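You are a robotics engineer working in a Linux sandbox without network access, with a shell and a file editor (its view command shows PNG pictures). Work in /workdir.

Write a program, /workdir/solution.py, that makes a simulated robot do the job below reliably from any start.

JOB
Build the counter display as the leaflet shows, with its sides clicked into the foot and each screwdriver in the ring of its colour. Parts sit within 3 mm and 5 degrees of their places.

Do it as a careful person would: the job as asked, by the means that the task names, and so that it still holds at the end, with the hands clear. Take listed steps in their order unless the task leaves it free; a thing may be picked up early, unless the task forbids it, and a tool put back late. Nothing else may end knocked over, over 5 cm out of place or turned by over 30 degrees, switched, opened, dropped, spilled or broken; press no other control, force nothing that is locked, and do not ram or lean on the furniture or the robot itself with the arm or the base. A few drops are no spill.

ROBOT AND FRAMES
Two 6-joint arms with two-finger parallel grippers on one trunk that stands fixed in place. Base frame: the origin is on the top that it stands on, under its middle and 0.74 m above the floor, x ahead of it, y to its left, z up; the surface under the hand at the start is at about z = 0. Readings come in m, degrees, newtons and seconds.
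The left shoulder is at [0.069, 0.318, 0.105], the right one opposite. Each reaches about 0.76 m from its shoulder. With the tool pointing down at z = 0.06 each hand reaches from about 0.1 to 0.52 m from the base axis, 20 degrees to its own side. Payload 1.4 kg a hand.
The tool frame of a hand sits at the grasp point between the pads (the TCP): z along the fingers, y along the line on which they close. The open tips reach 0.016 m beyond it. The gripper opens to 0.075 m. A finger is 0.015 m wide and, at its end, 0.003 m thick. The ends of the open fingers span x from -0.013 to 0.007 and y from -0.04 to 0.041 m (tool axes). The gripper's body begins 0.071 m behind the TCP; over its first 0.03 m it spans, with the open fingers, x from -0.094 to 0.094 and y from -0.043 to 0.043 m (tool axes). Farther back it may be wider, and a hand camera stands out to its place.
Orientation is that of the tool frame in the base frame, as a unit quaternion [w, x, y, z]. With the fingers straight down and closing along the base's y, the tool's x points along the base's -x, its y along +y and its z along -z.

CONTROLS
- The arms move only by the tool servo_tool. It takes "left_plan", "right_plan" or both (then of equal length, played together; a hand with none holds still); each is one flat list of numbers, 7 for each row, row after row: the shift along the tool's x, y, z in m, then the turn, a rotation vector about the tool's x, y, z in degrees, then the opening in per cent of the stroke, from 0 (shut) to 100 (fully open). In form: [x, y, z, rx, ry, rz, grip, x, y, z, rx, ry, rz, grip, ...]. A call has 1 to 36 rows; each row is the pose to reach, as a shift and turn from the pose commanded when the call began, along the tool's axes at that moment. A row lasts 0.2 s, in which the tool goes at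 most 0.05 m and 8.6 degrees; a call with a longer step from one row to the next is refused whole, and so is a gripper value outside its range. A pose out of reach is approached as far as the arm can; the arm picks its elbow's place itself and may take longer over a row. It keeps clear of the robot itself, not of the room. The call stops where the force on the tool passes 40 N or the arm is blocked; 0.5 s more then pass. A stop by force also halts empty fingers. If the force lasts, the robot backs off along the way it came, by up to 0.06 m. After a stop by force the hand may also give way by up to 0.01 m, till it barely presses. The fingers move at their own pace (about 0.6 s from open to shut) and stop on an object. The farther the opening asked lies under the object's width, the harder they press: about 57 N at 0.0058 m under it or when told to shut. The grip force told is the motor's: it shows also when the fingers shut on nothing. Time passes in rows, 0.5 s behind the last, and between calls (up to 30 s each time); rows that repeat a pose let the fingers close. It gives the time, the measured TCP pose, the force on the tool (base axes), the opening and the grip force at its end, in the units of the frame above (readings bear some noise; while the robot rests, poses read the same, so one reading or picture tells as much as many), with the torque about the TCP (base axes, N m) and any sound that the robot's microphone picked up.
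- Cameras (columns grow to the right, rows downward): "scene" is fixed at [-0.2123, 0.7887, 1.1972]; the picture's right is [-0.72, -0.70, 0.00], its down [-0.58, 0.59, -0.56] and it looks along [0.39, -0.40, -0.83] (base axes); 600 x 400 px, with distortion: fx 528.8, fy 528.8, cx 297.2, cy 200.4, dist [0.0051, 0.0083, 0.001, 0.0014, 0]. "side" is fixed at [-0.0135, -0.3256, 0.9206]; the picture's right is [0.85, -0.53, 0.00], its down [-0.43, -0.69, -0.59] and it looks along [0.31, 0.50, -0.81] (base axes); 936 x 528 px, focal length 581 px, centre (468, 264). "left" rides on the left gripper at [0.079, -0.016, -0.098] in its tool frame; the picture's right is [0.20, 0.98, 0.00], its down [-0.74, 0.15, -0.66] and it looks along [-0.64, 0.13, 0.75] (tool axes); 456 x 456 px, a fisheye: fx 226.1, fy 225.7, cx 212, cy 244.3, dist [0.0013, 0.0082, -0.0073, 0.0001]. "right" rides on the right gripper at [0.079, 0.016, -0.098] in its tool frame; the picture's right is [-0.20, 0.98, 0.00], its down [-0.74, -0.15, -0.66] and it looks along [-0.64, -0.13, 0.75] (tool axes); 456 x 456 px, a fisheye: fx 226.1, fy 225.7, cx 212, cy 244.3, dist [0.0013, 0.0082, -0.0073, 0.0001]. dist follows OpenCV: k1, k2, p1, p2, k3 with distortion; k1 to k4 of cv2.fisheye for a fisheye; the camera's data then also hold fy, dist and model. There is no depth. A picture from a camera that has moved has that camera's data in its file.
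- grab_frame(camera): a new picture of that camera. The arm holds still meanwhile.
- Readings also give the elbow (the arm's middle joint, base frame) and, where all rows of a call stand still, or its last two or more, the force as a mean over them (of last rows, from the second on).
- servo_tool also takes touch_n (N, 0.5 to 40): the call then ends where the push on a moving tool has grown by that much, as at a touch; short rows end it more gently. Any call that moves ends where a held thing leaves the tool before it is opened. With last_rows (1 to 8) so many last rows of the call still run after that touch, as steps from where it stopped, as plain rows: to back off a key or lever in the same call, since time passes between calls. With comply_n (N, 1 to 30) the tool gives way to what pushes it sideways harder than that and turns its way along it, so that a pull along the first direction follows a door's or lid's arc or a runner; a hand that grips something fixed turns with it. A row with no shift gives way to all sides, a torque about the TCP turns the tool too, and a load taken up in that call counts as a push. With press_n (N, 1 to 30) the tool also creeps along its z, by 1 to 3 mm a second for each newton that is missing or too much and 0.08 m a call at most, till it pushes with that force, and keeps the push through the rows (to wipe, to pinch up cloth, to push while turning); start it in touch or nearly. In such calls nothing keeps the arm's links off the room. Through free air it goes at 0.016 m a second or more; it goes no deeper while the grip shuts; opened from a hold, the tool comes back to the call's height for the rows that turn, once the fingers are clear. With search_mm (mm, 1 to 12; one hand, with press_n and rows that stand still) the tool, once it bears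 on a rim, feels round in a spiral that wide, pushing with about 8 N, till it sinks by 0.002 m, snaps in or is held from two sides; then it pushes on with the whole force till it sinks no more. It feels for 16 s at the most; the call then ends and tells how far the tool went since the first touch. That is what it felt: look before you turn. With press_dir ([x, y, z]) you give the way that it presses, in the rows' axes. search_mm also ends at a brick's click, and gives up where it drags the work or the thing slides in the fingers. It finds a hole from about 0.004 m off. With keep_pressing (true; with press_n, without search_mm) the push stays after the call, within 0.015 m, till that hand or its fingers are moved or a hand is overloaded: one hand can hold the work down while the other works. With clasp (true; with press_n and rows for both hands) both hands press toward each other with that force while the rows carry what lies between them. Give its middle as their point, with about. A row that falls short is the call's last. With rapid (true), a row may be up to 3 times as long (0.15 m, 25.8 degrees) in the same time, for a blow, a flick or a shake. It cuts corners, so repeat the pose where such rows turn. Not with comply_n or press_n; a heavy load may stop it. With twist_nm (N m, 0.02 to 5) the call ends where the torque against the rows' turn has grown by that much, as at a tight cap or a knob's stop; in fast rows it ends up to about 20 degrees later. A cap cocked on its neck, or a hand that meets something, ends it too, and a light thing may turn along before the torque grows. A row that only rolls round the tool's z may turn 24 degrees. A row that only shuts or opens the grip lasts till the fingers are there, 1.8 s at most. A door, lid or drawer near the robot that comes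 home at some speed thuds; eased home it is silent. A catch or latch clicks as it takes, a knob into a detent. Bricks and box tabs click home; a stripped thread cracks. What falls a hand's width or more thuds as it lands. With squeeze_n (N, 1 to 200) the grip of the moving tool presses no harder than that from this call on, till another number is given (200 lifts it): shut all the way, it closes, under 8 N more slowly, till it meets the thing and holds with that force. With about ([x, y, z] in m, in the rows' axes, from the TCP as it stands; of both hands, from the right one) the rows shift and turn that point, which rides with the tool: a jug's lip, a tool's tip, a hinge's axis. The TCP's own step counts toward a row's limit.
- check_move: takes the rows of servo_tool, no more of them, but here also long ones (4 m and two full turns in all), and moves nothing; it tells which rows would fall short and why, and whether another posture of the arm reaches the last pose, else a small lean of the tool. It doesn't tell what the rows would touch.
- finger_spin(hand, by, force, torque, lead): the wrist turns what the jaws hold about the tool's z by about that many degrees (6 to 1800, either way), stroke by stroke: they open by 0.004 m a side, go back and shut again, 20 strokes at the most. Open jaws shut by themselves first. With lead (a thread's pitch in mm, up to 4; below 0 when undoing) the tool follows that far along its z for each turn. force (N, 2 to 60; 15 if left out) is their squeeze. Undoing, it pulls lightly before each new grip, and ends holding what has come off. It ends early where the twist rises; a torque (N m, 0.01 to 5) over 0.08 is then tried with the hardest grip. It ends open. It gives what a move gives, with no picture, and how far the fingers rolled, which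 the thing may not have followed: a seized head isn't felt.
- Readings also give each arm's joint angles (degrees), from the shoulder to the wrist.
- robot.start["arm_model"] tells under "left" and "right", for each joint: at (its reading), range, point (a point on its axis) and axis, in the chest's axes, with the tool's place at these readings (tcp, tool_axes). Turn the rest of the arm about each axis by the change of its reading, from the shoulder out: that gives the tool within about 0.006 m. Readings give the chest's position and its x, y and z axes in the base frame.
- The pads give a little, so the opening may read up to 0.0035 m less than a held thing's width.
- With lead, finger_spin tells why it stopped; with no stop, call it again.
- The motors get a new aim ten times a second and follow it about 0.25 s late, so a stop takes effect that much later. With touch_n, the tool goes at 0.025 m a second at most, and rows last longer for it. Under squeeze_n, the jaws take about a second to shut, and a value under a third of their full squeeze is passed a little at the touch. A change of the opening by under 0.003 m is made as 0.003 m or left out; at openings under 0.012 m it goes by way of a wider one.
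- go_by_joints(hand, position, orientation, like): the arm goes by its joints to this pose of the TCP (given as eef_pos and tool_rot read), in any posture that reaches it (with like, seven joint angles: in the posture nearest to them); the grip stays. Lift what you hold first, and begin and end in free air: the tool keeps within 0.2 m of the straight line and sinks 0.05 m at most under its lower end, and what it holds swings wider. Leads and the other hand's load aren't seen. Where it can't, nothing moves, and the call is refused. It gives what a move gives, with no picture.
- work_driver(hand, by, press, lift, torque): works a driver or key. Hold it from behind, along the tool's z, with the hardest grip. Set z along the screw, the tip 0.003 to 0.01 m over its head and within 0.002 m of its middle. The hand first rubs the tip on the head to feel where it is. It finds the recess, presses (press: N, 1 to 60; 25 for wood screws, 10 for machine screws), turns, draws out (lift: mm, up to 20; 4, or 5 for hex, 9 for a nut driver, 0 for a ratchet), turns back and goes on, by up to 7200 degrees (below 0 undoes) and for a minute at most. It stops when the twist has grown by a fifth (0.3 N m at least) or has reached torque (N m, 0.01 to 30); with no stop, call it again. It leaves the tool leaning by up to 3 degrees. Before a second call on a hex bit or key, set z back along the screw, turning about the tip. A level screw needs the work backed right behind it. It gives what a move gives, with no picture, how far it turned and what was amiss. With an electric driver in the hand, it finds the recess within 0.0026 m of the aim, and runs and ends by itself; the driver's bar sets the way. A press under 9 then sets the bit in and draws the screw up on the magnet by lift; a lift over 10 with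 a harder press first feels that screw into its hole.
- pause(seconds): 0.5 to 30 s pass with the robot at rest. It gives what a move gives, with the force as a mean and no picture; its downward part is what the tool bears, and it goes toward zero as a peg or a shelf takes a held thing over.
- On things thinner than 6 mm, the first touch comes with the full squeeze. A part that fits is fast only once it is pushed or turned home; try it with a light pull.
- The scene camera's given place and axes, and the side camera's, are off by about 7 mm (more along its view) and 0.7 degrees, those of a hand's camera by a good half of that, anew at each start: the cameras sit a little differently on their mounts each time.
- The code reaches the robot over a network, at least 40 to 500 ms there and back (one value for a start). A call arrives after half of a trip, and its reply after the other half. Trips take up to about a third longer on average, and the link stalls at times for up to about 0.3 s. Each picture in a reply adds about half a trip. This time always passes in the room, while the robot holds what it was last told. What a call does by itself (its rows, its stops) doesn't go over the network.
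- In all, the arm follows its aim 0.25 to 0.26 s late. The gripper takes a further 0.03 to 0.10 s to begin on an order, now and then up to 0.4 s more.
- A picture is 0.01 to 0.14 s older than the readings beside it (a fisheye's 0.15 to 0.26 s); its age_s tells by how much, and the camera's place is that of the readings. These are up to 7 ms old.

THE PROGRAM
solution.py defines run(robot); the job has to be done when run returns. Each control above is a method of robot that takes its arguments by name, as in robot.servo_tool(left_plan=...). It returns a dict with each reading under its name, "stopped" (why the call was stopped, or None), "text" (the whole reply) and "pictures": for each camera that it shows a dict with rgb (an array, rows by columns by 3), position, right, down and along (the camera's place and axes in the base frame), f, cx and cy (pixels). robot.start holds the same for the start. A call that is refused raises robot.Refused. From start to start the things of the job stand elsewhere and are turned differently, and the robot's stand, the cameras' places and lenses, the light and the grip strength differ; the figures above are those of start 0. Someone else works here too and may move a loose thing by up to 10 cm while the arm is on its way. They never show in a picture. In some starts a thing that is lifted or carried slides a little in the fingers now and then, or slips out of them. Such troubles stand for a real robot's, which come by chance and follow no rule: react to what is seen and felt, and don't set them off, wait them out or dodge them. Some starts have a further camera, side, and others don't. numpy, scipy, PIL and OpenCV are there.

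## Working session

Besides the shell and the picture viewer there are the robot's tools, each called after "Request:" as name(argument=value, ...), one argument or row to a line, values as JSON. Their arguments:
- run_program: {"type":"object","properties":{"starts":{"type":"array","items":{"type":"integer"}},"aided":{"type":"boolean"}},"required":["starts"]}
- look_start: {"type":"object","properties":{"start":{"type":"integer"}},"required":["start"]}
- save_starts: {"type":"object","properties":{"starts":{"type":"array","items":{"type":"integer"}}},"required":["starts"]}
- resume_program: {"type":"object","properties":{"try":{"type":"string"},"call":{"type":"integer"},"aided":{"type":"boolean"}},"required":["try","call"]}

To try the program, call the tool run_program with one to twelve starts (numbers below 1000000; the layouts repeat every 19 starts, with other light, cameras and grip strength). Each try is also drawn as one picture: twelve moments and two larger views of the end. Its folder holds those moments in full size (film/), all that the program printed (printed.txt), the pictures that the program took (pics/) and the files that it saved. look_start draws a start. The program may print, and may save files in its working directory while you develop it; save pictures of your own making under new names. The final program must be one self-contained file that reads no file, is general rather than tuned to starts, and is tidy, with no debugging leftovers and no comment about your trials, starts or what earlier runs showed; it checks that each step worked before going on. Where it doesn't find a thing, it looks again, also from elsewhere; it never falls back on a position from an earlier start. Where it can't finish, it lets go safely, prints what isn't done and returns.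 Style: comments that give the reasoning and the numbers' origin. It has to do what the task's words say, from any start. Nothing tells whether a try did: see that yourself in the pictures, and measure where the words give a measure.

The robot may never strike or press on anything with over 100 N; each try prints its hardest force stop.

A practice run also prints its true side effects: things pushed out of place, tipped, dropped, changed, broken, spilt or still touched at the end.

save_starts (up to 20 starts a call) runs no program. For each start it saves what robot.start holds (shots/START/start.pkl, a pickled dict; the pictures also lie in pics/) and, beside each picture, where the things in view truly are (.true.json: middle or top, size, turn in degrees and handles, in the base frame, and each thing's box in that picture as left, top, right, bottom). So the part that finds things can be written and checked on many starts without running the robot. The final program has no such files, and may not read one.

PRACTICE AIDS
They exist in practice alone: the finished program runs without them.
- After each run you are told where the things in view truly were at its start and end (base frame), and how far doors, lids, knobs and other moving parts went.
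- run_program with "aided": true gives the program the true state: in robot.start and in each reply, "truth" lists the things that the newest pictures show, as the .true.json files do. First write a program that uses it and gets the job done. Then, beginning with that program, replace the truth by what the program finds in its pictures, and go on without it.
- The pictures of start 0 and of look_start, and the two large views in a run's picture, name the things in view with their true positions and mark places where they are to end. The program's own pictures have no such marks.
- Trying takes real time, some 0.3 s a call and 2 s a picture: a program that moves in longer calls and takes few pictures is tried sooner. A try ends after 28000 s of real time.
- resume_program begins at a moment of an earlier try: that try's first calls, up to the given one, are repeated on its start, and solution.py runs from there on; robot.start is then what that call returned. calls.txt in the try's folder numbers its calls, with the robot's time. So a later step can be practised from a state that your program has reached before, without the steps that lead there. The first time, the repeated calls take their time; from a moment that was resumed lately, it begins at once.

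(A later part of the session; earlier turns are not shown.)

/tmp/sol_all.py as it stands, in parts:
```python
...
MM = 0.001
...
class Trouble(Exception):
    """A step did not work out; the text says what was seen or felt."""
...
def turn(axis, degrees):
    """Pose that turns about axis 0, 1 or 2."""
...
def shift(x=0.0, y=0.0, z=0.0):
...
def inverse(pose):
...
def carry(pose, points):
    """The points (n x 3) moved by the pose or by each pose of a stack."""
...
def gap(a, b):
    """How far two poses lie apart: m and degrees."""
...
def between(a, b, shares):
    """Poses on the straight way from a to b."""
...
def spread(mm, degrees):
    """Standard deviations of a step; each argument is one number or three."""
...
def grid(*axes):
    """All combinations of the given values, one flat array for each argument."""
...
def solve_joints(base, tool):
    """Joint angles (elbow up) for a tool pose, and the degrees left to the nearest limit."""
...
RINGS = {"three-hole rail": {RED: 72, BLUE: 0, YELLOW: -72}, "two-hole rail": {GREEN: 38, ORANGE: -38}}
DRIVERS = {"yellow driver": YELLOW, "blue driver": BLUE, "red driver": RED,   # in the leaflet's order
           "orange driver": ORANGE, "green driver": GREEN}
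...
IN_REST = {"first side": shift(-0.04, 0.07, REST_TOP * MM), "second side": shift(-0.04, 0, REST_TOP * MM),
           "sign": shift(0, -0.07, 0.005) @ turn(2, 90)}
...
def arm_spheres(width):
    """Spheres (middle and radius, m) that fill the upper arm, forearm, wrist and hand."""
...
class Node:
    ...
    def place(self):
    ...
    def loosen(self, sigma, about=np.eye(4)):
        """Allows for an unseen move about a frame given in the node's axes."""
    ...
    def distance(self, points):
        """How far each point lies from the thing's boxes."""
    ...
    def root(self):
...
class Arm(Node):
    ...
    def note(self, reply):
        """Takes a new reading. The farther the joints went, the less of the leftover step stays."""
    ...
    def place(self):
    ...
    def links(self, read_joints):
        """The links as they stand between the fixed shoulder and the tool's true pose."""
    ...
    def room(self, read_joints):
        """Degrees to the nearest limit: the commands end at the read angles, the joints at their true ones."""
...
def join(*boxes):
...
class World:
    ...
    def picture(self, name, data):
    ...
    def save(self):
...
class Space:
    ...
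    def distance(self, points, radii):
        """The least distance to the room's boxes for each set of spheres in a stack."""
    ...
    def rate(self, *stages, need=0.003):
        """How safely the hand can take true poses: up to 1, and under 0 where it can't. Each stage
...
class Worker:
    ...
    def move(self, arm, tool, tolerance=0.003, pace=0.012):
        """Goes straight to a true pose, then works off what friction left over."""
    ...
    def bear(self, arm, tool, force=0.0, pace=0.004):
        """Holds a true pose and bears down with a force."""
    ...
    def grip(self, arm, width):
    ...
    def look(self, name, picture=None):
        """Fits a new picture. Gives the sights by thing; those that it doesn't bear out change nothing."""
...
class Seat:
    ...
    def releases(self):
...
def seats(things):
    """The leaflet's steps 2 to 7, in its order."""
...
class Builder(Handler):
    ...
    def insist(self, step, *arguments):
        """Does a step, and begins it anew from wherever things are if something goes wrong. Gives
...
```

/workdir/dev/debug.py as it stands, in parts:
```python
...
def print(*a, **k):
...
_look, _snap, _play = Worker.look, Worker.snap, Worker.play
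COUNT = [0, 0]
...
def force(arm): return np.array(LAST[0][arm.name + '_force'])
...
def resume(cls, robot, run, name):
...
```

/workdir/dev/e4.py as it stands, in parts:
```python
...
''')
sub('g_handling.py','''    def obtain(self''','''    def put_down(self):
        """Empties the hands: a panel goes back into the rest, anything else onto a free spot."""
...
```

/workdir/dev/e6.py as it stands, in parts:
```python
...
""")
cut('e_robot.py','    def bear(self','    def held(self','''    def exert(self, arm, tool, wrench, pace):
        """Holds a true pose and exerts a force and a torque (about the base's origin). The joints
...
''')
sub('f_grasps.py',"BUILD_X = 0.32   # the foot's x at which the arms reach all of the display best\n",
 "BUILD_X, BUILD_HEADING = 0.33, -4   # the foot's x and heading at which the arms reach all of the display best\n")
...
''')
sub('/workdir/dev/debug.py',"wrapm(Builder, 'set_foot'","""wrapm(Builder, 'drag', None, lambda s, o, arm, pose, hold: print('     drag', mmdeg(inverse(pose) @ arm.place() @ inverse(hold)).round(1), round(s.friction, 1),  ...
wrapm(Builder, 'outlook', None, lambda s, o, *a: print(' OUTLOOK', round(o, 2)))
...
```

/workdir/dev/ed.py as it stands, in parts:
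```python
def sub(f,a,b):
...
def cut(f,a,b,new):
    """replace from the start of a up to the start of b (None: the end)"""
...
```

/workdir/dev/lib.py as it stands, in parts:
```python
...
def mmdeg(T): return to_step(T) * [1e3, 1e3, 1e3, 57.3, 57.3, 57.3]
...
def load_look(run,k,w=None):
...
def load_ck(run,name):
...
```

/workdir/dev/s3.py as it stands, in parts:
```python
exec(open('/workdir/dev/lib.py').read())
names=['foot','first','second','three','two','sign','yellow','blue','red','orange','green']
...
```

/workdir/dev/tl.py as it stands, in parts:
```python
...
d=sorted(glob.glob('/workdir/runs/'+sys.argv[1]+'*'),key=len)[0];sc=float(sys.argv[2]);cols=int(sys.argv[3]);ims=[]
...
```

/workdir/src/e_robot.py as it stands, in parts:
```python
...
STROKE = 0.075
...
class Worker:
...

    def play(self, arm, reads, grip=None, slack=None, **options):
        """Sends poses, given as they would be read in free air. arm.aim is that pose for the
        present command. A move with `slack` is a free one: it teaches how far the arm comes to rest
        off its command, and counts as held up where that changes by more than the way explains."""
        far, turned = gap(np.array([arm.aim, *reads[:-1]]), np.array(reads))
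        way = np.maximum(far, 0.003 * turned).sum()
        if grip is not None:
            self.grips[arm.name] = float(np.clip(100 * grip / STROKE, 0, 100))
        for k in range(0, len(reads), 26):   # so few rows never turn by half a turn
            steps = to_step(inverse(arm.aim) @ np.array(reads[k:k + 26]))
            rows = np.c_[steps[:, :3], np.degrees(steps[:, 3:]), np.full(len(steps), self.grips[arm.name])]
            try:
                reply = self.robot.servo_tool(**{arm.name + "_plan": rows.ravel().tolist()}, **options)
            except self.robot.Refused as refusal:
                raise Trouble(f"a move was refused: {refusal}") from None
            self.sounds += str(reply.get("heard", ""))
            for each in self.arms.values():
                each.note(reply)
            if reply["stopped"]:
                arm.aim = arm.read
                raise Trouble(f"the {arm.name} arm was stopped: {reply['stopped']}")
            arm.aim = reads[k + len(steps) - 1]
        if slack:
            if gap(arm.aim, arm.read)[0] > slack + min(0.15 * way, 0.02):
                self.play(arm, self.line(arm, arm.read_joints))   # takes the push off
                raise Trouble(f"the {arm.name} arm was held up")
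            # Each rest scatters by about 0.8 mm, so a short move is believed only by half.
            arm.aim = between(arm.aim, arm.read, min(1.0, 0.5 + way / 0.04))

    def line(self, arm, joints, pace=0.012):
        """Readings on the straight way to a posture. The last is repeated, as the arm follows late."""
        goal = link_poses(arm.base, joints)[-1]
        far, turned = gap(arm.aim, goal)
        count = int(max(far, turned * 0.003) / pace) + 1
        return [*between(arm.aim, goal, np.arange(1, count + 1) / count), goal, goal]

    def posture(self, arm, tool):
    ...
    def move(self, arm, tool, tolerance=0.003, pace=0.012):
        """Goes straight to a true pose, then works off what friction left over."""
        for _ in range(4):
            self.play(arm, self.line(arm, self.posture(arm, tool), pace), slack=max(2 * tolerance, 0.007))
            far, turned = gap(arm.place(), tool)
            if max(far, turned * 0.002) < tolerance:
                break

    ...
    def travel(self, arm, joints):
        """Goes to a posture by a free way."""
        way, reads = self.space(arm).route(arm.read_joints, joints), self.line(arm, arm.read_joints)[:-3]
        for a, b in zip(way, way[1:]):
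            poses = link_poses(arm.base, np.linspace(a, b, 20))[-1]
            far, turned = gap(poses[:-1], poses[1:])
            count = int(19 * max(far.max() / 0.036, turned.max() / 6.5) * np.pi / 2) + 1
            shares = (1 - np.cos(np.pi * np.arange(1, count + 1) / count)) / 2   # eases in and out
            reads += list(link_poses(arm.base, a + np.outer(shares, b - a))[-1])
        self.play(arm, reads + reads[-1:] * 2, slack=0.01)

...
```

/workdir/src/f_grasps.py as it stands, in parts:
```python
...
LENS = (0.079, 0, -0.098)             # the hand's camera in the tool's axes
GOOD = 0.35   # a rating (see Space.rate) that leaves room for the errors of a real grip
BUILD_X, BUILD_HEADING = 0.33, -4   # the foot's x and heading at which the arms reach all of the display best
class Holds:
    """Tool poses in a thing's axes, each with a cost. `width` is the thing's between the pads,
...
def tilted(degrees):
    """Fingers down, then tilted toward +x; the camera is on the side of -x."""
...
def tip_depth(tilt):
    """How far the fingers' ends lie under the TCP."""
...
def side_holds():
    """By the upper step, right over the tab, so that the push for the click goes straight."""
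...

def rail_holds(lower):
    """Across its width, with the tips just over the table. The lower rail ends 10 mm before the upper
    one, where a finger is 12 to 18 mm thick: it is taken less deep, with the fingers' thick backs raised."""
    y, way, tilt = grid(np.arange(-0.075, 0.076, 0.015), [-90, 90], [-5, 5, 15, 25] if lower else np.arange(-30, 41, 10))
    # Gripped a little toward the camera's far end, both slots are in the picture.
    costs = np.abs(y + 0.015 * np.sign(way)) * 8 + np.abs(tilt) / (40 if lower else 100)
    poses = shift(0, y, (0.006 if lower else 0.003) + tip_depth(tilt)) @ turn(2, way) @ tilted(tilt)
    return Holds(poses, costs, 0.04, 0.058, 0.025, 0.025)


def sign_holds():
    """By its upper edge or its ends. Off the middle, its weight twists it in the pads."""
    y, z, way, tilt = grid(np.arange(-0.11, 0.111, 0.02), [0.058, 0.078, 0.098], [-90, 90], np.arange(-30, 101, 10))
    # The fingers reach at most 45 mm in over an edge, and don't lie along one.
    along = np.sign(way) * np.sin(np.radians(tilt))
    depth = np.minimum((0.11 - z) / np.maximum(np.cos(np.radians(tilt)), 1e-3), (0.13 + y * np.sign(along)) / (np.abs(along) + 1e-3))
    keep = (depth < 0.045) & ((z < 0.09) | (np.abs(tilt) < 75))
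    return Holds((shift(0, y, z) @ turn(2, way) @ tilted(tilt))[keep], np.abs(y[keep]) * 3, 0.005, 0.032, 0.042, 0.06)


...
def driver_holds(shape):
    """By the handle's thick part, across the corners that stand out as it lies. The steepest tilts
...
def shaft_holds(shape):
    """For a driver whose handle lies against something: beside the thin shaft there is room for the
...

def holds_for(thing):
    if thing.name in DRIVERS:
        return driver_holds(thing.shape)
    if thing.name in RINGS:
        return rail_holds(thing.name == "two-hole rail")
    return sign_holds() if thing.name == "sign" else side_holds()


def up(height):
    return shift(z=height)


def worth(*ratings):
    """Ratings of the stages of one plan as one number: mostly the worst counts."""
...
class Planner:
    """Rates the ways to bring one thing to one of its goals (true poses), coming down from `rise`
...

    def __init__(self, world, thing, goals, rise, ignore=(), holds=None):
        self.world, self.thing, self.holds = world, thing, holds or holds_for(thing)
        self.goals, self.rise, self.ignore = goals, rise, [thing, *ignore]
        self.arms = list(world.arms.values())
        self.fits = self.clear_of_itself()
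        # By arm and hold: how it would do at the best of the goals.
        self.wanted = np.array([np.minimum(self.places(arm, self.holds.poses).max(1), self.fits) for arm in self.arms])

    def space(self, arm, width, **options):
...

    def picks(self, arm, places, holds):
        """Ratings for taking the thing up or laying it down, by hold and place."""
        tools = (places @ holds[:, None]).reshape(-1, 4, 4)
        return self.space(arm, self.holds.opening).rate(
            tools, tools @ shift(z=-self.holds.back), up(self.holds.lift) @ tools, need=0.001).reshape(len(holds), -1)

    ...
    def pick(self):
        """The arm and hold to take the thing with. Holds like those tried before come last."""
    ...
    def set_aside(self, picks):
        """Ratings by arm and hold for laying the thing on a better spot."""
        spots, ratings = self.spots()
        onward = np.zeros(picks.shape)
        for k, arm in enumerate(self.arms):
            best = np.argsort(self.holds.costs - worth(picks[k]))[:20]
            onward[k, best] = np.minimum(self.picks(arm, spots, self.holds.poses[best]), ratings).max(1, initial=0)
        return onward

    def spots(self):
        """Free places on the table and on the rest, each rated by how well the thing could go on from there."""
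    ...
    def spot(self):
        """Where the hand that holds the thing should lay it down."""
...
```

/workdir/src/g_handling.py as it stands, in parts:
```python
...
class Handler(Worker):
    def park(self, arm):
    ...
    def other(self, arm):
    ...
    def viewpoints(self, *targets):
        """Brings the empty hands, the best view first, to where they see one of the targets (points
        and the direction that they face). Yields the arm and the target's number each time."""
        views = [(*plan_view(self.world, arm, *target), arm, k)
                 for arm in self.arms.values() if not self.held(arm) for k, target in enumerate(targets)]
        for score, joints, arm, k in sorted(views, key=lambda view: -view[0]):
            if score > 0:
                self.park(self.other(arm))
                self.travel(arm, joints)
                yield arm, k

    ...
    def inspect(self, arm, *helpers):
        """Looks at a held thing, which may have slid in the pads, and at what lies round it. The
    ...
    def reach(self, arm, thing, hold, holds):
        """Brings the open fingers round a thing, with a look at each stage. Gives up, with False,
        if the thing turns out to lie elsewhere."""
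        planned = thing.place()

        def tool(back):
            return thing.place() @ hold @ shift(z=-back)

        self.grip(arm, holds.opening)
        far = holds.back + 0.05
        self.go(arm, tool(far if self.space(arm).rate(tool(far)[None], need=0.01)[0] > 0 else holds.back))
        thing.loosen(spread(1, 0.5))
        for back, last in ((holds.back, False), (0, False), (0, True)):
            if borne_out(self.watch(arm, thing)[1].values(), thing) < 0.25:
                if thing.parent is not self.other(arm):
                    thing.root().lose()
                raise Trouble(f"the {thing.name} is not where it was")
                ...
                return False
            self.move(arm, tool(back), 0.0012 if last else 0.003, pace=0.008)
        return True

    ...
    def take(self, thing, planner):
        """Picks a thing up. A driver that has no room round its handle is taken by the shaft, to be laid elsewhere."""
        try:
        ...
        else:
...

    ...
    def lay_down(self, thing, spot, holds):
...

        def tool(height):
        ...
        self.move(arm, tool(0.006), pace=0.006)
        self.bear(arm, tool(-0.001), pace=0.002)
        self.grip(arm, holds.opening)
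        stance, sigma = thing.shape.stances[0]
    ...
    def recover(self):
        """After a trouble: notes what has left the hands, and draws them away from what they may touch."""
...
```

View /workdir/v/a.png

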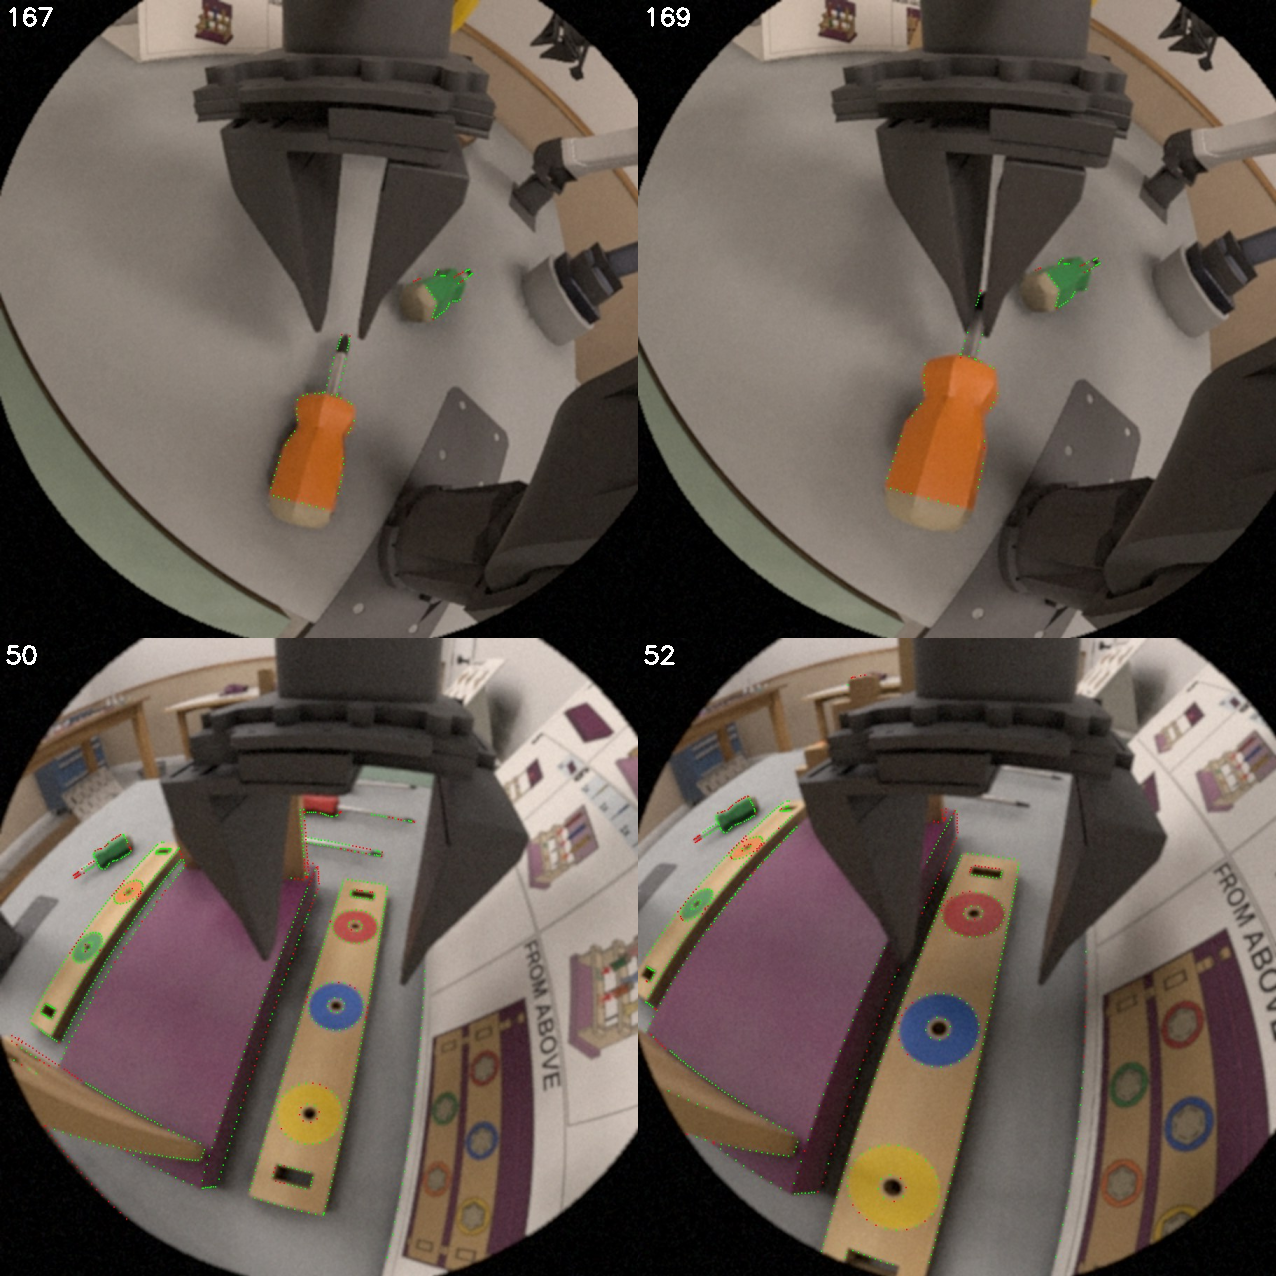

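```bash
cd /workdir; cat > /tmp/e2.py <<'E'
exec(open('/workdir/dev/ed.py').read())
cut('f_grasps.py','def rail_holds(lower):','def sign_holds():','''def rail_holds(lower, narrow):
    """Across its width, with the tips just over the table. The lower rail ends 10 mm before the upper
    one, where a finger is 12 to 18 mm thick: it is taken less deep, with the fingers' thick backs raised.
    The narrow holds get into a gap of 10 mm, or take an end that sticks out."""
    y, way, tilt = grid(np.arange(-5 - 2 * narrow, 6 + 2 * narrow) * 0.015, [-90, 90],
                        [-5, 5, 15, 25] if lower else np.arange(-30, 41, 10))
    # Gripped a little toward the camera's far end, both slots are in the picture.
    costs = np.abs(y + 0.015 * np.sign(way)) * 8 + np.abs(tilt) / (40 if lower else 100)
    poses = shift(0, y, (0.006 if lower or narrow else 0.003) + tip_depth(tilt)) @ turn(2, way) @ tilted(tilt)
    return Holds(poses, costs, 0.04, 0.045 if narrow else 0.058, 0.025, 0.025)


''')
cut('f_grasps.py','def holds_for(thing):','def up(height):','''def holds_for(thing, narrow=False):
    if thing.name in DRIVERS:
        return shaft_holds(thing.shape) if narrow else driver_holds(thing.shape)
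    if thing.name in RINGS:
        return rail_holds(thing.name == "two-hole rail", narrow)
    return sign_holds() if thing.name == "sign" else side_holds()


''')
sub('f_grasps.py','''ignore=(), holds=None):
        self.world, self.thing, self.holds = world, thing, holds or holds_for(thing)''','''ignore=(), narrow=False):
        self.world, self.thing, self.holds = world, thing, holds_for(thing, narrow)''')
sub('f_grasps.py','''    def picks(self, arm, places, holds):
''','''    def picks(self, arm, places, holds, opening=None):
''')
sub('f_grasps.py','''        return self.space(arm, self.holds.opening).rate(
            tools, tools @''','''        return self.space(arm, opening or self.holds.opening).rate(
            tools, tools @''')
sub('f_grasps.py','''        spots, ratings = self.spots()
        # If the thing has slid deeper between the fingers, it drops the last millimetres.
        scores = worth(self.picks(self.thing.parent, up(0.005) @ spots, inverse(self.thing.pose)[None])[0],
''','''        (spots, ratings), arm = self.spots(), self.thing.parent
        # If the thing has slid deeper between the fingers, it drops the last millimetres.
        scores = worth(self.picks(arm, up(0.005) @ spots, inverse(self.thing.pose)[None], arm.width + LET_GO)[0],
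''')
sub('f_grasps.py','''GOOD = 0.35''','''LET_GO = 0.011                        # so much wider than a thing the fingers open to lay it down
GOOD = 0.35''')
sub('g_handling.py','''        self.bear(arm, tool(-0.001), pace=0.002)
        self.grip(arm, holds.opening)''','''        self.bear(arm, tool(-0.001), pace=0.002)
        self.grip(arm, arm.width + LET_GO)''')
cut('g_handling.py','''        """Picks a thing up. A driver''','''        self.park(self.other(arm))
        thing.tried''','''        """Picks a thing up. Where the open fingers have no room, a narrow hold fetches it out to a free spot."""
        try:
            arm, hold = planner.pick()
        except Trouble:
            planner = Planner(self.world, thing, planner.spots()[0][:30], planner.holds.lift, narrow=True)
            arm, hold = planner.pick()
''')
sub('g_handling.py','''            self.move(arm, tool(back), 0.0012 if last else 0.003, pace=0.008)''','''            self.move(arm, tool(back), 0.0012 if last else min((holds.opening - holds.width) / 5, 0.003), pace=0.008)''')
E
python3 /tmp/e2.py; cat > dev/t82.py <<'E'
exec(open('/workdir/dev/lib.py').read())
def dump(w,run,name):
    saved=w.world.save()
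    plain = ([{k: (('node', w.world.nodes.index(v)) if isinstance(v, Node) else v) for k, v in d.items() if k not in ('world', 'shape', 'tried')} for d in saved[0]], saved[1])
    pickle.dump((plain,w.grips,w.world.breadth),open(f'runs/{run}/{name}.ck','wb'))
w=load_ck('043_start75','red'); seat=w.seats[-2]; g=seat.part
p=Planner(w.world,g,seat.releases(),seat.rise)
picks=np.array([p.picks(a,g.place(),p.holds.poses)[:,0] for a in p.arms]); print('75',picks.max(1), p.wanted.max(1), p.set_aside(picks).max(1), g.place()[:3,2:].T)
w2,name,pic=load_look('043_start75',169); w2.world.breadth=w.world.breadth; seat=w2.seats[-2]; g=seat.part
p=Planner(w2.world,g,seat.releases(),seat.rise); print(p.spot()[:3,2:].T)
b=load_ck('043_start82','second').world.breadth
w,name,pic=load_look('043_start82',52); w.world.breadth=b; w.look(name,pic); seat=w.seats[2]; g=seat.part
print((inverse(w.things['foot'].place())@g.place())[:3,3]*1e3)
p=Planner(w.world,g,seat.releases(),seat.rise)
q=Planner(w.world,g,p.spots()[0][:30],p.holds.lift,narrow=True); arm,hold=q.pick(); print(arm.name,hold[:3,2:].T,q.picks(arm,g.place(),hold[None]))
dump(w,'043_start82','moved')
E
python3 dev/t82.py; sed -n 150,156p runs/043_start82/calls.txt
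```

```text
75 [-0.03 -0.76] [1. 1.] [0.98 0.98] [[-0.39  0.92  0.01]
 [ 0.15  0.28  0.01]]
[[-0.77 -0.64  0.  ]
 [ 0.23  0.09  0.01]]
[ 99.84 -41.29  -0.14]
left [[ 0.    0.   -1.  ]
 [ 0.   -0.01  0.02]] [[0.56]]
150 375.5 s grab_frame
151 379.5 s servo_tool
152 379.8 s grab_frame
153 384.6 s servo_tool
154 386.8 s servo_tool
155 388.1 s servo_tool
156 391.7 s servo_tool
```

```bash
cd /workdir; for r in 043_start81 043_start83 041_start69; do echo "== $r"; grep -n "INSTALL\|MOVED\|OUTLOOK\|SLID\|found foot" runs/$r/log.txt | cut -c1-100 | head -12; done; echo; grep -n "" runs/043_start78/log.txt | grep -B7 -A3 "held up" | cut -c1-150;  echo; grep -n "" runs/043_start81/log.txt | grep -B22 -A2 "sign sits" | grep -v "  look" | cut -c1-150; echo; grep -n "" runs/043_start76/log.txt | grep -B6 -A9 "sign is not" | cut -c1-170
```

```text
== 043_start81
3:     found foot 1.51 [342. 189.  -0.]
29:     found foot 1.02 [321. 122.   0.]
30: FOOT MOVED
48: OUTLOOK 1.0
50:INSTALL first side t 91.6 call 32
84:INSTALL second side t 163.7 call 68
133:INSTALL three-hole rail t 271.9 call 130
162:INSTALL two-hole rail t 345.3 call 167
192:INSTALL sign t 413.4 call 202
230:INSTALL sign t 504.8 call 254
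269:INSTALL yellow driver t 577.4 call 297
279:INSTALL yellow driver t 610.8 call 312
== 043_start83
2:     found foot 1.12 [321. -48.   0.]
8:     found foot 1.49 [309. -55.  -0.]
28:     found foot 1.23 [243. -34.  -0.]
29: FOOT MOVED
47: OUTLOOK 1.0
49:INSTALL first side t 88.8 call 32
83:INSTALL second side t 161.1 call 69
123:INSTALL three-hole rail t 253.5 call 115
152:INSTALL two-hole rail t 328.9 call 154
182:INSTALL sign t 390.5 call 188
216:INSTALL yellow driver t 467.8 call 228
248:INSTALL blue driver t 559.4 call 269
== 041_start69
2:     found foot 1.57 [334. 268.  -0.]
27:     found foot 1.21 [314. 229.   0.]
28: FOOT MOVED
46: OUTLOOK 1.0
48:INSTALL first side t 86.5 call 30
82:INSTALL second side t 164.0 call 67
115:INSTALL three-hole rail t 243.7 call 104
143:INSTALL two-hole rail t 320.5 call 141
172:INSTALL sign t 395.9 call 178
224:INSTALL yellow driver t 545.5 call 254
259:INSTALL blue driver t 644.3 call 294
290:INSTALL red driver t 747.9 call 333

252:  look 89 right c282 t640 [ 0.2 -0.   0.2 -0.   0.1  0.1] foot:0.53/44 rest:0.95/71 leaflet:0.84/30 sign:0.68/79 first:0.89/14 second:0.82/54 two:
253:     in hand w 0.0044 [-1.5 -0.2  0.6 -0.2 -1.7 -0.4]
254:checkpoint sign_above call 287 time 664.8
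255:  look 90 right c288 t665 [-0.2 -1.1  2.1  0.1 -0.   0.2] leaflet:0.64/26 sign:0.68/79 first:0.98/30 second:0.95/42 three:0.85/71
256:  look 91 left c289 t665 [ 2.1 -2.4 -0.3 -0.3 -0.1 -0. ] leaflet:0.37/10 sign:0.99/119 first:0.89/90 second:0.78/84 three:0.86/271
257:     in hand w 0.0044 [ 0.1 -1.3  2.9  0.3 -0.1 -0.9]
258:     seen [ 3.1  4.7 49.7  4.6  4.6 43.2] rot [-1.7 -0.4 -0.4]
259:install: the right arm was held up
260:INSTALL sign t 674.4 call 294
261:install: the right arm was held up
262:INSTALL sign t 684.5 call 299
263:checkpoint sign_above call 302 time 694.6
264:  look 92 right c303 t695 [ 0.9 -1.8  2.1  0.2  0.2  0.4] leaflet:0.58/26 sign:0.70/79 first:0.90/53 second:0.95/43 three:0.82/66

207:     in hand w 0.0043 [-2.1 -0.5  0.2  0.   0.  -0. ]
208:     seen [-2.9  0.8 37.  -1.6  0.8 37.9] rot [ 0.2 -0.2  0.3]
209:     bear (0,) [-0.9 -1.5 26.1 -0.7 -1.5 27.1] rot [ 0.3 -0.2  0.1] F [1.6 1.2 0. ]
212:     in hand w 0.0043 [-2.  -0.6  0.   0.3  0.  -0. ]
213:     seen [ 0.6 -1.5 26.  -0.3 -1.5 27. ] rot [ 0.2 -0.  -0.2]
214:     bear (np.float64(0.0),) [ 1.6 -1.3 15.2  0.3 -1.3 15.7] rot [ 0.1 -0.  -0.3] F [1.1 0.4 0.7]
215:     bear (1.2,) [ 1.4 -1.3 -0.8 -0.1 -1.3 -0. ] rot [ 0.2 -0.  -0.4] F [2.  1.1 1.7]
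218:     in hand w 0.0043 [-1.6 -0.3  0.3  0.4  0.  -0.3]
219:     seen [ 1.  -1.  -0.4  0.6 -1.  -0.1] rot [ 0.1  0.3 -0.1]
220:     bear (1.2,) [ 0.2  0.7 -0.7 -0.2  0.7 -0.4] rot [ 0.1 -0.5 -0.1] F [0.3 0.2 0.7]
223:     in hand w 0.0043 [-1.5 -0.2  0.1  0.4 -0.1 -0.3]
224:     seen [ 1.   0.5 -0.2  0.3  0.5 -0.1] rot [ 0.  -0.4 -0.2]
225:checkpoint sign_in call 246 time 492.2
228:     confirm [ 0.3  3.6 -0.1 -0.2  3.6 -0.1] rot [ 0.  -0.  -0.1]
229:install: the sign sits 3.6 mm off its place
230:INSTALL sign t 504.8 call 254
231: PICK sign right at [ 0. 70. 98.] z [ 0.   -0.87 -0.5 ] x [-0.    0.5  -0.87]

198: MEET [-12. -25. 129. -24.  31. -76.] at [ 0. 90. 58.] z [ 0.   -0.94 -0.34] x [-0.    0.34 -0.94]
199:  look 76 left c223 t560 [ 0.1  0.6  2.   0.1  0.6 -0.1] leaflet:0.48/45 sign:0.91/85 second:0.88/47
200:     in hand w 0.0042 [ 5.6  0.2 -2.4 -3.5 -7.8 -1.3]
201:  look 77 right c227 t572 [ 1.6 -1.2 -0.5 -0.3 -0.2  0.3] sign:0.35/70 red:0.40/12 foot:0.46/47 leaflet:0.71/29 first:0.85/33 second:0.89/86 three:0.84/94 two:0.89/74
202:  look 78 right c229 t575 [ 0.2  0.1 -0.1 -0.  -0.   0.1] sign:0.28/70 orange:0.45/7 foot:0.51/51 leaflet:0.75/28 first:0.84/33 second:0.88/87 three:0.83/94 two:0.87/
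203:  look 79 right c231 t580 [ 0.1 -0.2  0.1 -0.2  0.1 -0.2] sign:0.15/101 leaflet:0.75/28 first:0.87/34 second:0.87/75 three:0.87/112 two:0.91/81 yellow:0.75/28 blue:0.
204:install: the sign is not where it was
205:INSTALL sign t 583.8 call 233
206: MEET [-12.  -0. 103.  15.  45. -95.] at [ 0. 90. 58.] z [ 0.   -0.94 -0.34] x [-0.    0.34 -0.94]
207:  look 80 left c237 t608 [ 1.2 -0.6  0.3  0.1 -0.4  0.2] foot:0.84/28 rest:0.99/71 leaflet:0.62/41 sign:0.91/85 second:0.86/74 three:0.92/149 two:0.89/74 yellow:0.55/
208:     in hand w 0.0042 [ 5.2  0.4 -2.2 -3.3 -5.5 -1.3]
209:  look 81 right c241 t619 [-1.8 -1.6 -0.7 -0.2  0.1  0.2] sign:0.31/63 red:0.43/7 foot:0.55/62 rest:0.96/30 leaflet:0.72/50 first:0.84/47 second:0.79/89 three:0.82/92
210:  look 82 right c243 t623 [-0.  -0.5 -0.4  0.   0.   0. ] sign:0.23/77 red:0.33/8 foot:0.55/67 rest:0.94/23 leaflet:0.72/54 first:0.88/51 second:0.83/92 three:0.83/89
211:install: the sign is not where it was
212:INSTALL sign t 630.5 call 246
213: MEET [ -0. -23. 105.  52.  34. -90.] at [ 0. 90. 58.] z [ 0.   -0.94 -0.34] x [-0.    0.34 -0.94]
214:  look 83 left c250 t644 [0.6 0.4 0.5 0.  0.1 0.1] leaflet:0.27/47 foot:0.67/40 rest:0.96/78 sign:0.95/83 first:0.78/35 second:0.85/75 three:0.81/227 two:0.96/153 ora
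215:     in hand w 0.0042 [ 4.6  0.5 -1.6 -3.3 -5.2 -1.4]
216:  look 84 right c254 t656 [-1.  -1.8 -1.1 -0.2 -0.1  0.2] foot:0.28/37 red:0.41/8 leaflet:0.49/26 sign:0.55/63 first:0.86/55 second:0.88/110 three:0.83/107 two:0.94/9
217:  look 85 right c256 t661 [-0.   0.2 -0.1 -0.1  0.   0. ] foot:0.03/16 yellow:0.43/14 leaflet:0.74/27 sign:0.48/71 first:0.92/60 second:0.88/114 three:0.89/117 two:0.
218:  look 86 right c258 t665 [-0.2 -0.4  0.6 -0.   0.  -0.1] leaflet:0.58/28 sign:0.51/99 first:0.87/57 second:0.89/130 three:0.93/139 two:0.92/110 yellow:0.67/20 blue:0
219:   clamp w 0.0044 [ 1.2  0.  -0.3 -0.   0.3 -0. ]
220:  look 87 right c266 t679 [ 0.5 -0.4  0.7 -0.1  0.2  0. ] leaflet:0.64/28 sign:0.65/76 first:0.89/58 second:0.90/126 three:0.92/146 two:0.93/102 yellow:0.72/19 blue:0
```

```bash
cd /workdir; python3 dev/tl.py 043_start78 0.7 3 90 91 93; cp v/a.png v/b.png; python3 dev/tl.py 043_start76 0.7 3 76 77 79; python3 -c "
import cv2,numpy as np
cv2.imwrite('v/a.png',np.vstack([cv2.imread('v/b.png'),cv2.imread('v/a.png')]))"; cat > dev/t83.py <<'E'
exec(open('/workdir/dev/lib.py').read())
for run,k,h in (('043_start78',91,'right'),('043_start78',93,'right'),('041_start63',80,'right'),('041_start63',82,'right')):
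    w,name,pic=load_look(run,k)
    a=w.arms[h]; o=w.other(a)
    def pts(arm):
        L=arm.links(arm.read_joints); S=arm_spheres(arm.width)
        return np.vstack([np.c_[carry(p,s[:,:3]),s[:,3],np.full(len(s),i)] for i,(p,s) in enumerate(zip(L[1:],S))])
    A,B=pts(a),pts(o); d=np.linalg.norm(A[:,None,:3]-B[:,:3],axis=-1)-A[:,None,3]-B[:,3]; i,j=np.unravel_index(d.argmin(),d.shape)
    print(run,k,'arm gap',(d.min()*1e3).round(),A[i,4],B[j,4],'sign-helper',((w.things['sign'].distance(B[:,:3])-B[:,3]).min()*1e3).round(),'read',a.read_joints,'true',solve_joints(a.base,a.place())[0],'room',a.room(a.read_joints).round(1), 'aim-read',mmdeg(inverse(a.read)@a.aim))
    print('    leaflet', ((w.things['leaflet'].distance(A[:,:3])-A[:,3]).min()*1e3).round(), 'rest things', {n:((t.distance(A[:,:3])-A[:,3]).min()*1e3).round() for n,t in w.things.items() if t.root().name=='foot'})
E
python3 dev/t83.py; sed -n 287,302p runs/043_start78/calls.txt
```

```text
043_start78 91 arm gap 70.0 3.0 3.0 sign-helper 46.0 read [ 54.05  40.53  59.57  -8.21 -32.92   0.59] true [ 53.89  38.31  63.55  -9.81 -33.19  -0.63] room 17.3 aim-read [-0.12  0.02 -0.13 -0.   -0.    0.  ]
    leaflet 228.0 rest things {'foot': np.float64(192.0), 'first side': np.float64(190.0), 'second side': np.float64(66.0), 'three-hole rail': np.float64(104.0), 'two-hole rail': np.float64(154.0)}
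043_start78 93 arm gap 122.0 3.0 3.0 sign-helper 34.0 read [ 53.67  38.88  63.54 -12.22 -33.93   2.4 ] true [ 53.67  37.13  66.58 -13.16 -34.39   1.22] room 19.3 aim-read [ 0.04  0.08  0.16  0.01 -0.02 -0.03]
    leaflet 230.0 rest things {'foot': np.float64(191.0), 'first side': np.float64(192.0), 'second side': np.float64(66.0), 'three-hole rail': np.float64(103.0), 'two-hole rail': np.float64(152.0)}
041_start63 80 arm gap 64.0 3.0 3.0 sign-helper 31.0 read [ 47.92  39.18  62.45 -16.7  -42.71   3.59] true [ 48.01  41.8   59.4  -11.1  -42.64   0.12] room 17.2 aim-read [-0.72  0.   -0.01 -0.16  0.15  0.02]
    leaflet 191.0 rest things {'foot': np.float64(188.0), 'first side': np.float64(191.0), 'second side': np.float64(65.0), 'three-hole rail': np.float64(101.0), 'two-hole rail': np.float64(150.0)}
041_start63 82 arm gap 58.0 3.0 3.0 sign-helper 42.0 read [ 48.18  40.63  58.89 -13.47 -42.25   3.39] true [ 48.23  43.27  55.79  -7.97 -42.08   0.01] room 15.4 aim-read [-0.11 -0.3  -0.2  -0.06 -0.06  0.06]
    leaflet 192.0 rest things {'foot': np.float64(190.0), 'first side': np.float64(187.0), 'second side': np.float64(66.0), 'three-hole rail': np.float64(100.0), 'two-hole rail': np.float64(151.0)}
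287 664.8 s servo_tool
288 664.9 s grab_frame
289 665.3 s grab_frame
290 668.0 s servo_tool
291 669.2 s servo_tool
292 670.4 s servo_tool
293 671.6 s servo_tool
294 674.4 s servo_tool
295 679.6 s servo_tool
296 680.9 s servo_tool
297 682.1 s servo_tool
298 683.2 s servo_tool
299 684.5 s servo_tool
300 685.8 s servo_tool
301 687.2 s servo_tool
302 694.6 s servo_tool
```

View /workdir/v/a.png

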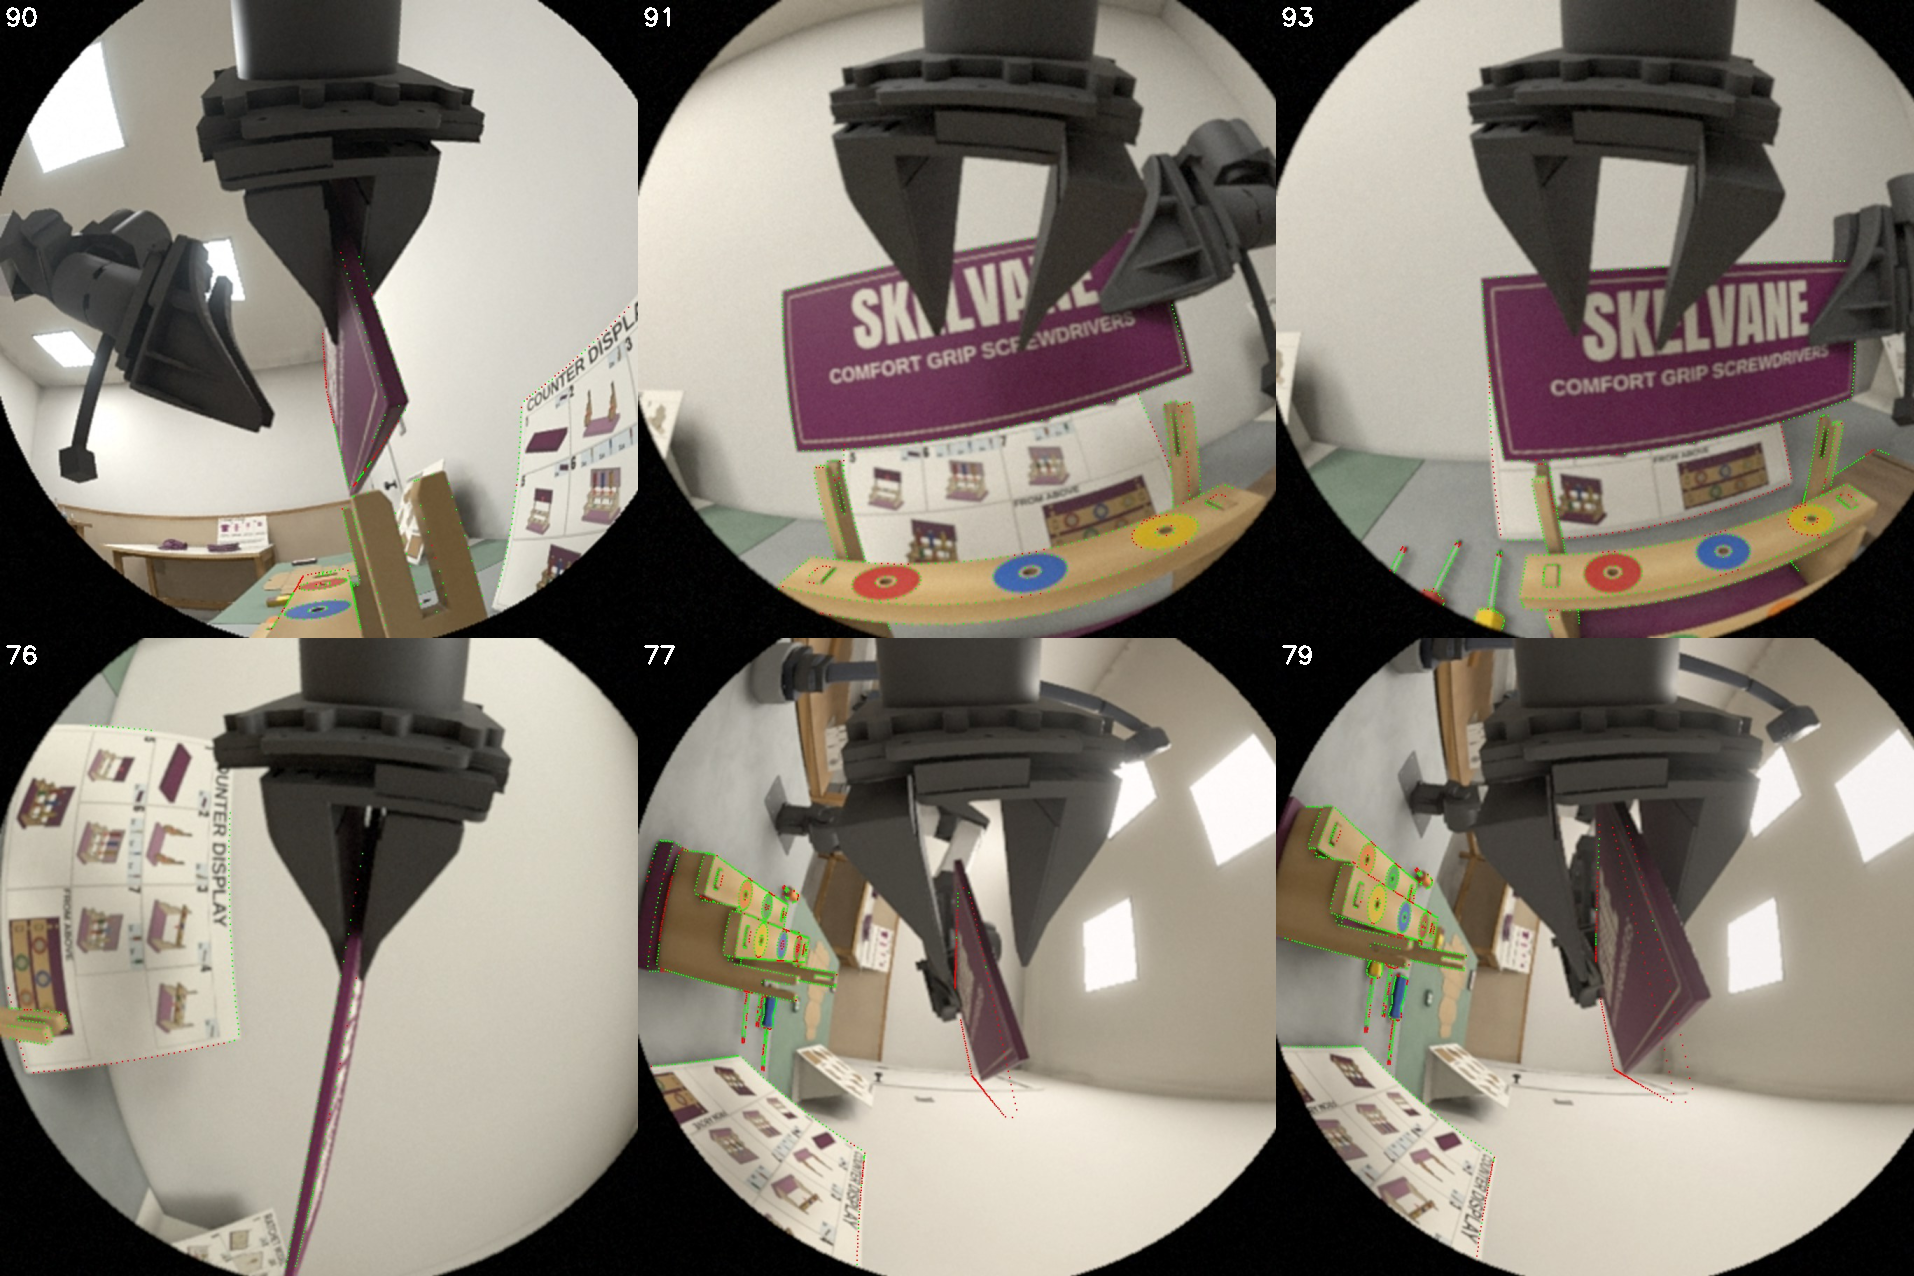

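```bash
cd /workdir; cat > /tmp/e3.py <<'E'
exec(open('/workdir/dev/ed.py').read())
sub('g_handling.py','''        except Trouble:
            planner = Planner''','''        except Trouble:
            if thing.name in IN_REST or planner.wanted.max() <= 0:
                raise
            planner = Planner''')
sub('g_handling.py','''        thing.loosen(spread(1, 0.5))
        for back''','''        thing.loosen(spread(1, 0.5))
        if thing.parent is self.other(arm):
            self.inspect(thing.parent, arm)
        for back''')
cut('e_robot.py','''    def play(self, arm, reads, grip=None''','''        if grip is not None:''','''    def play(self, arm, reads, grip=None, **options):
        """Sends poses, given as they would be read in free air. arm.aim is that pose for the
        present command."""
''')
cut('e_robot.py','''        if slack:
''','''    def line(self''','''
    def glide(self, arm, reads, slack):
        """A move through free air. It teaches how far the arm comes to rest off its command, and
        counts as held up where that changes by more than the slack and what the way explains."""
        far, turned = gap(np.array([arm.aim, *reads[:-1]]), np.array(reads))
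        way = np.maximum(far, 0.003 * turned).sum()
        self.play(arm, reads)
        short = gap(arm.aim, arm.read)[0]
        if short > slack + min(0.15 * way, 0.02):
            self.play(arm, self.line(arm, arm.read_joints))   # takes the push off
            raise Trouble(f"the {arm.name} arm was held up {short / MM:.0f} mm from its aim")
        # Each rest scatters by about 0.8 mm, so a short move is believed only by half.
        arm.aim = between(arm.aim, arm.read, min(1.0, 0.5 + way / 0.04))

''')
sub('e_robot.py','''self.play(arm, self.line(arm, self.posture(arm, tool), pace), slack=max(2 * tolerance, 0.007))''','''self.glide(arm, self.line(arm, self.posture(arm, tool), pace), max(2 * tolerance, 0.007))''')
sub('e_robot.py','''self.play(arm, reads + reads[-1:] * 2, slack=0.01)''','''self.glide(arm, reads + reads[-1:] * 2, 0.01)''')
s=open('/workdir/dev/debug.py').read()
s+='''
_glide = Worker.glide
def glide(self, arm, reads, slack):
    far, turned = gap(np.array([arm.aim, *reads[:-1]]), np.array(reads)); way = np.maximum(far, 0.003 * turned).sum()
    q0, aim0, rec = arm.read_joints, arm.aim, []
    def spy(a, r, *b, **k):
        _play(self, a, r, *b, **k); rec.append((arm.read, arm.read_joints, force(arm)))
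    self.play = spy
    try: _glide(self, arm, reads, slack)
    finally:
        del self.play
        if rec:
            with open('glide.txt', 'a') as f:
                f.write(' '.join(f'{v:.2f}' for v in [COUNT[1], arm.name == 'right', way * 1e3, slack * 1e3, len(rec) - 1, *((rec[0][0] - reads[-1])[:3, 3] * 1e3), *q0, *solve_joints(arm.base, aim0)[0], *solve_joints(arm.base, reads[-1])[0], *rec[0][1], *rec[0][2]]) + '\\n')
Worker.glide = glide
'''
open('/workdir/dev/debug.py','w').write(s)
E
python3 /tmp/e3.py; grep -n "slack" src/*.py; cat > dev/x20.py <<'E'
def run(robot):
    self = resume(Builder, robot, '043_start82', 'moved')
    for arm in self.arms.values():
        arm.note(robot.start); arm.aim = arm.read
        self.grips[arm.name] = 100 * arm.width / STROKE
    self.recover()
    for seat in self.seats[2:4]: print(self.insist(self.install, seat))
    self.insist(self.withdraw)
E
dev/build.sh dev/x20.py
```

```text
src/c_vision.py:269:            self.slacken(np.exp(-np.linalg.norm(joints - self.read_joints) / 40))
src/c_vision.py:272:    def slacken(self, keep):
src/e_robot.py:49:    def glide(self, arm, reads, slack):
src/e_robot.py:51:        counts as held up where that changes by more than the slack and what the way explains."""
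src/e_robot.py:56:        if short > slack + min(0.15 * way, 0.02):
```

Request:
resume_program(
  try="043_start82",
  call=153,
)

```text
start 82: the program ran to its end; ended at 699 s after 155 calls; force stops 0; side effects: none; picture: runs/044_start82/film.png
truly, at the start (base frame, m): display foot middle [0.359, 0.34, 0.013], turned -89.0 degrees; display sign middle [0.338, 0.008, 0.06], turned -12.0 degrees; green stubby screwdriver middle [0.127, 0.471, 0.013], turned -30.0 degrees; orange stubby screwdriver middle [0.134, 0.679, 0.013], turned 31.0 degrees; two-hole rail middle [0.232, 0.379, 0.007], turned 91.0 degrees; red screwdriver middle [0.413, 0.619, 0.013], turned 84.0 degrees; blue screwdriver middle [0.417, 0.708, 0.013], turned 101.0 degrees; yellow screwdriver middle [0.38, 0.532, 0.013], turned 84.0 degrees; three-hole rail middle [0.468, 0.344, 0.007], turned -90.0 degrees; stepped display side middle [0.329, 0.153, 0.101], turned -102.0 degrees; stepped display side middle [0.314, 0.085, 0.101], turned -102.0 degrees; clear model cover middle [0.425, -0.17, 0.012], turned -90.0 degrees; wide bronze bush middle [0.27, -0.25, 0.005], turned -90.0 degrees; ratchet model base middle [0.325, -0.42, 0.037], turned -90.0 degrees; toothed ratchet wheel middle [0.275, -0.16, 0.025], turned -90.0 degrees; display leaflet middle [0.624, 0.365, 0.133], turned -90.0 degrees
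truly, at the end (base frame, m): display foot middle [0.359, 0.34, 0.013], turned -89.0 degrees; display sign middle [0.338, 0.008, 0.06], turned -12.0 degrees; green stubby screwdriver middle [0.127, 0.471, 0.013], turned -30.0 degrees; orange stubby screwdriver middle [0.134, 0.679, 0.013], turned 31.0 degrees; two-hole rail middle [0.321, 0.34, 0.081], turned -90.0 degrees; red screwdriver middle [0.413, 0.619, 0.013], turned 84.0 degrees; blue screwdriver middle [0.417, 0.708, 0.013], turned 101.0 degrees; yellow screwdriver middle [0.38, 0.532, 0.013], turned 84.0 degrees; three-hole rail middle [0.371, 0.34, 0.129], turned -89.0 degrees; stepped display side middle [0.358, 0.45, 0.102], turned -90.0 degrees; stepped display side middle [0.36, 0.23, 0.102], turned -89.0 degrees; ratchet model base middle [0.325, -0.42, 0.037], turned -90.0 degrees; green model pawl middle [0.317, -0.623, 0.011], turned -82.0 degrees; red model pawl middle [0.323, -0.733, 0.011], turned -98.0 degrees; model leaflet middle [0.624, -0.42, 0.133], turned -90.0 degrees; clear model cover middle [0.425, -0.17, 0.012], turned -90.0 degrees
[28] True
[46] True
```

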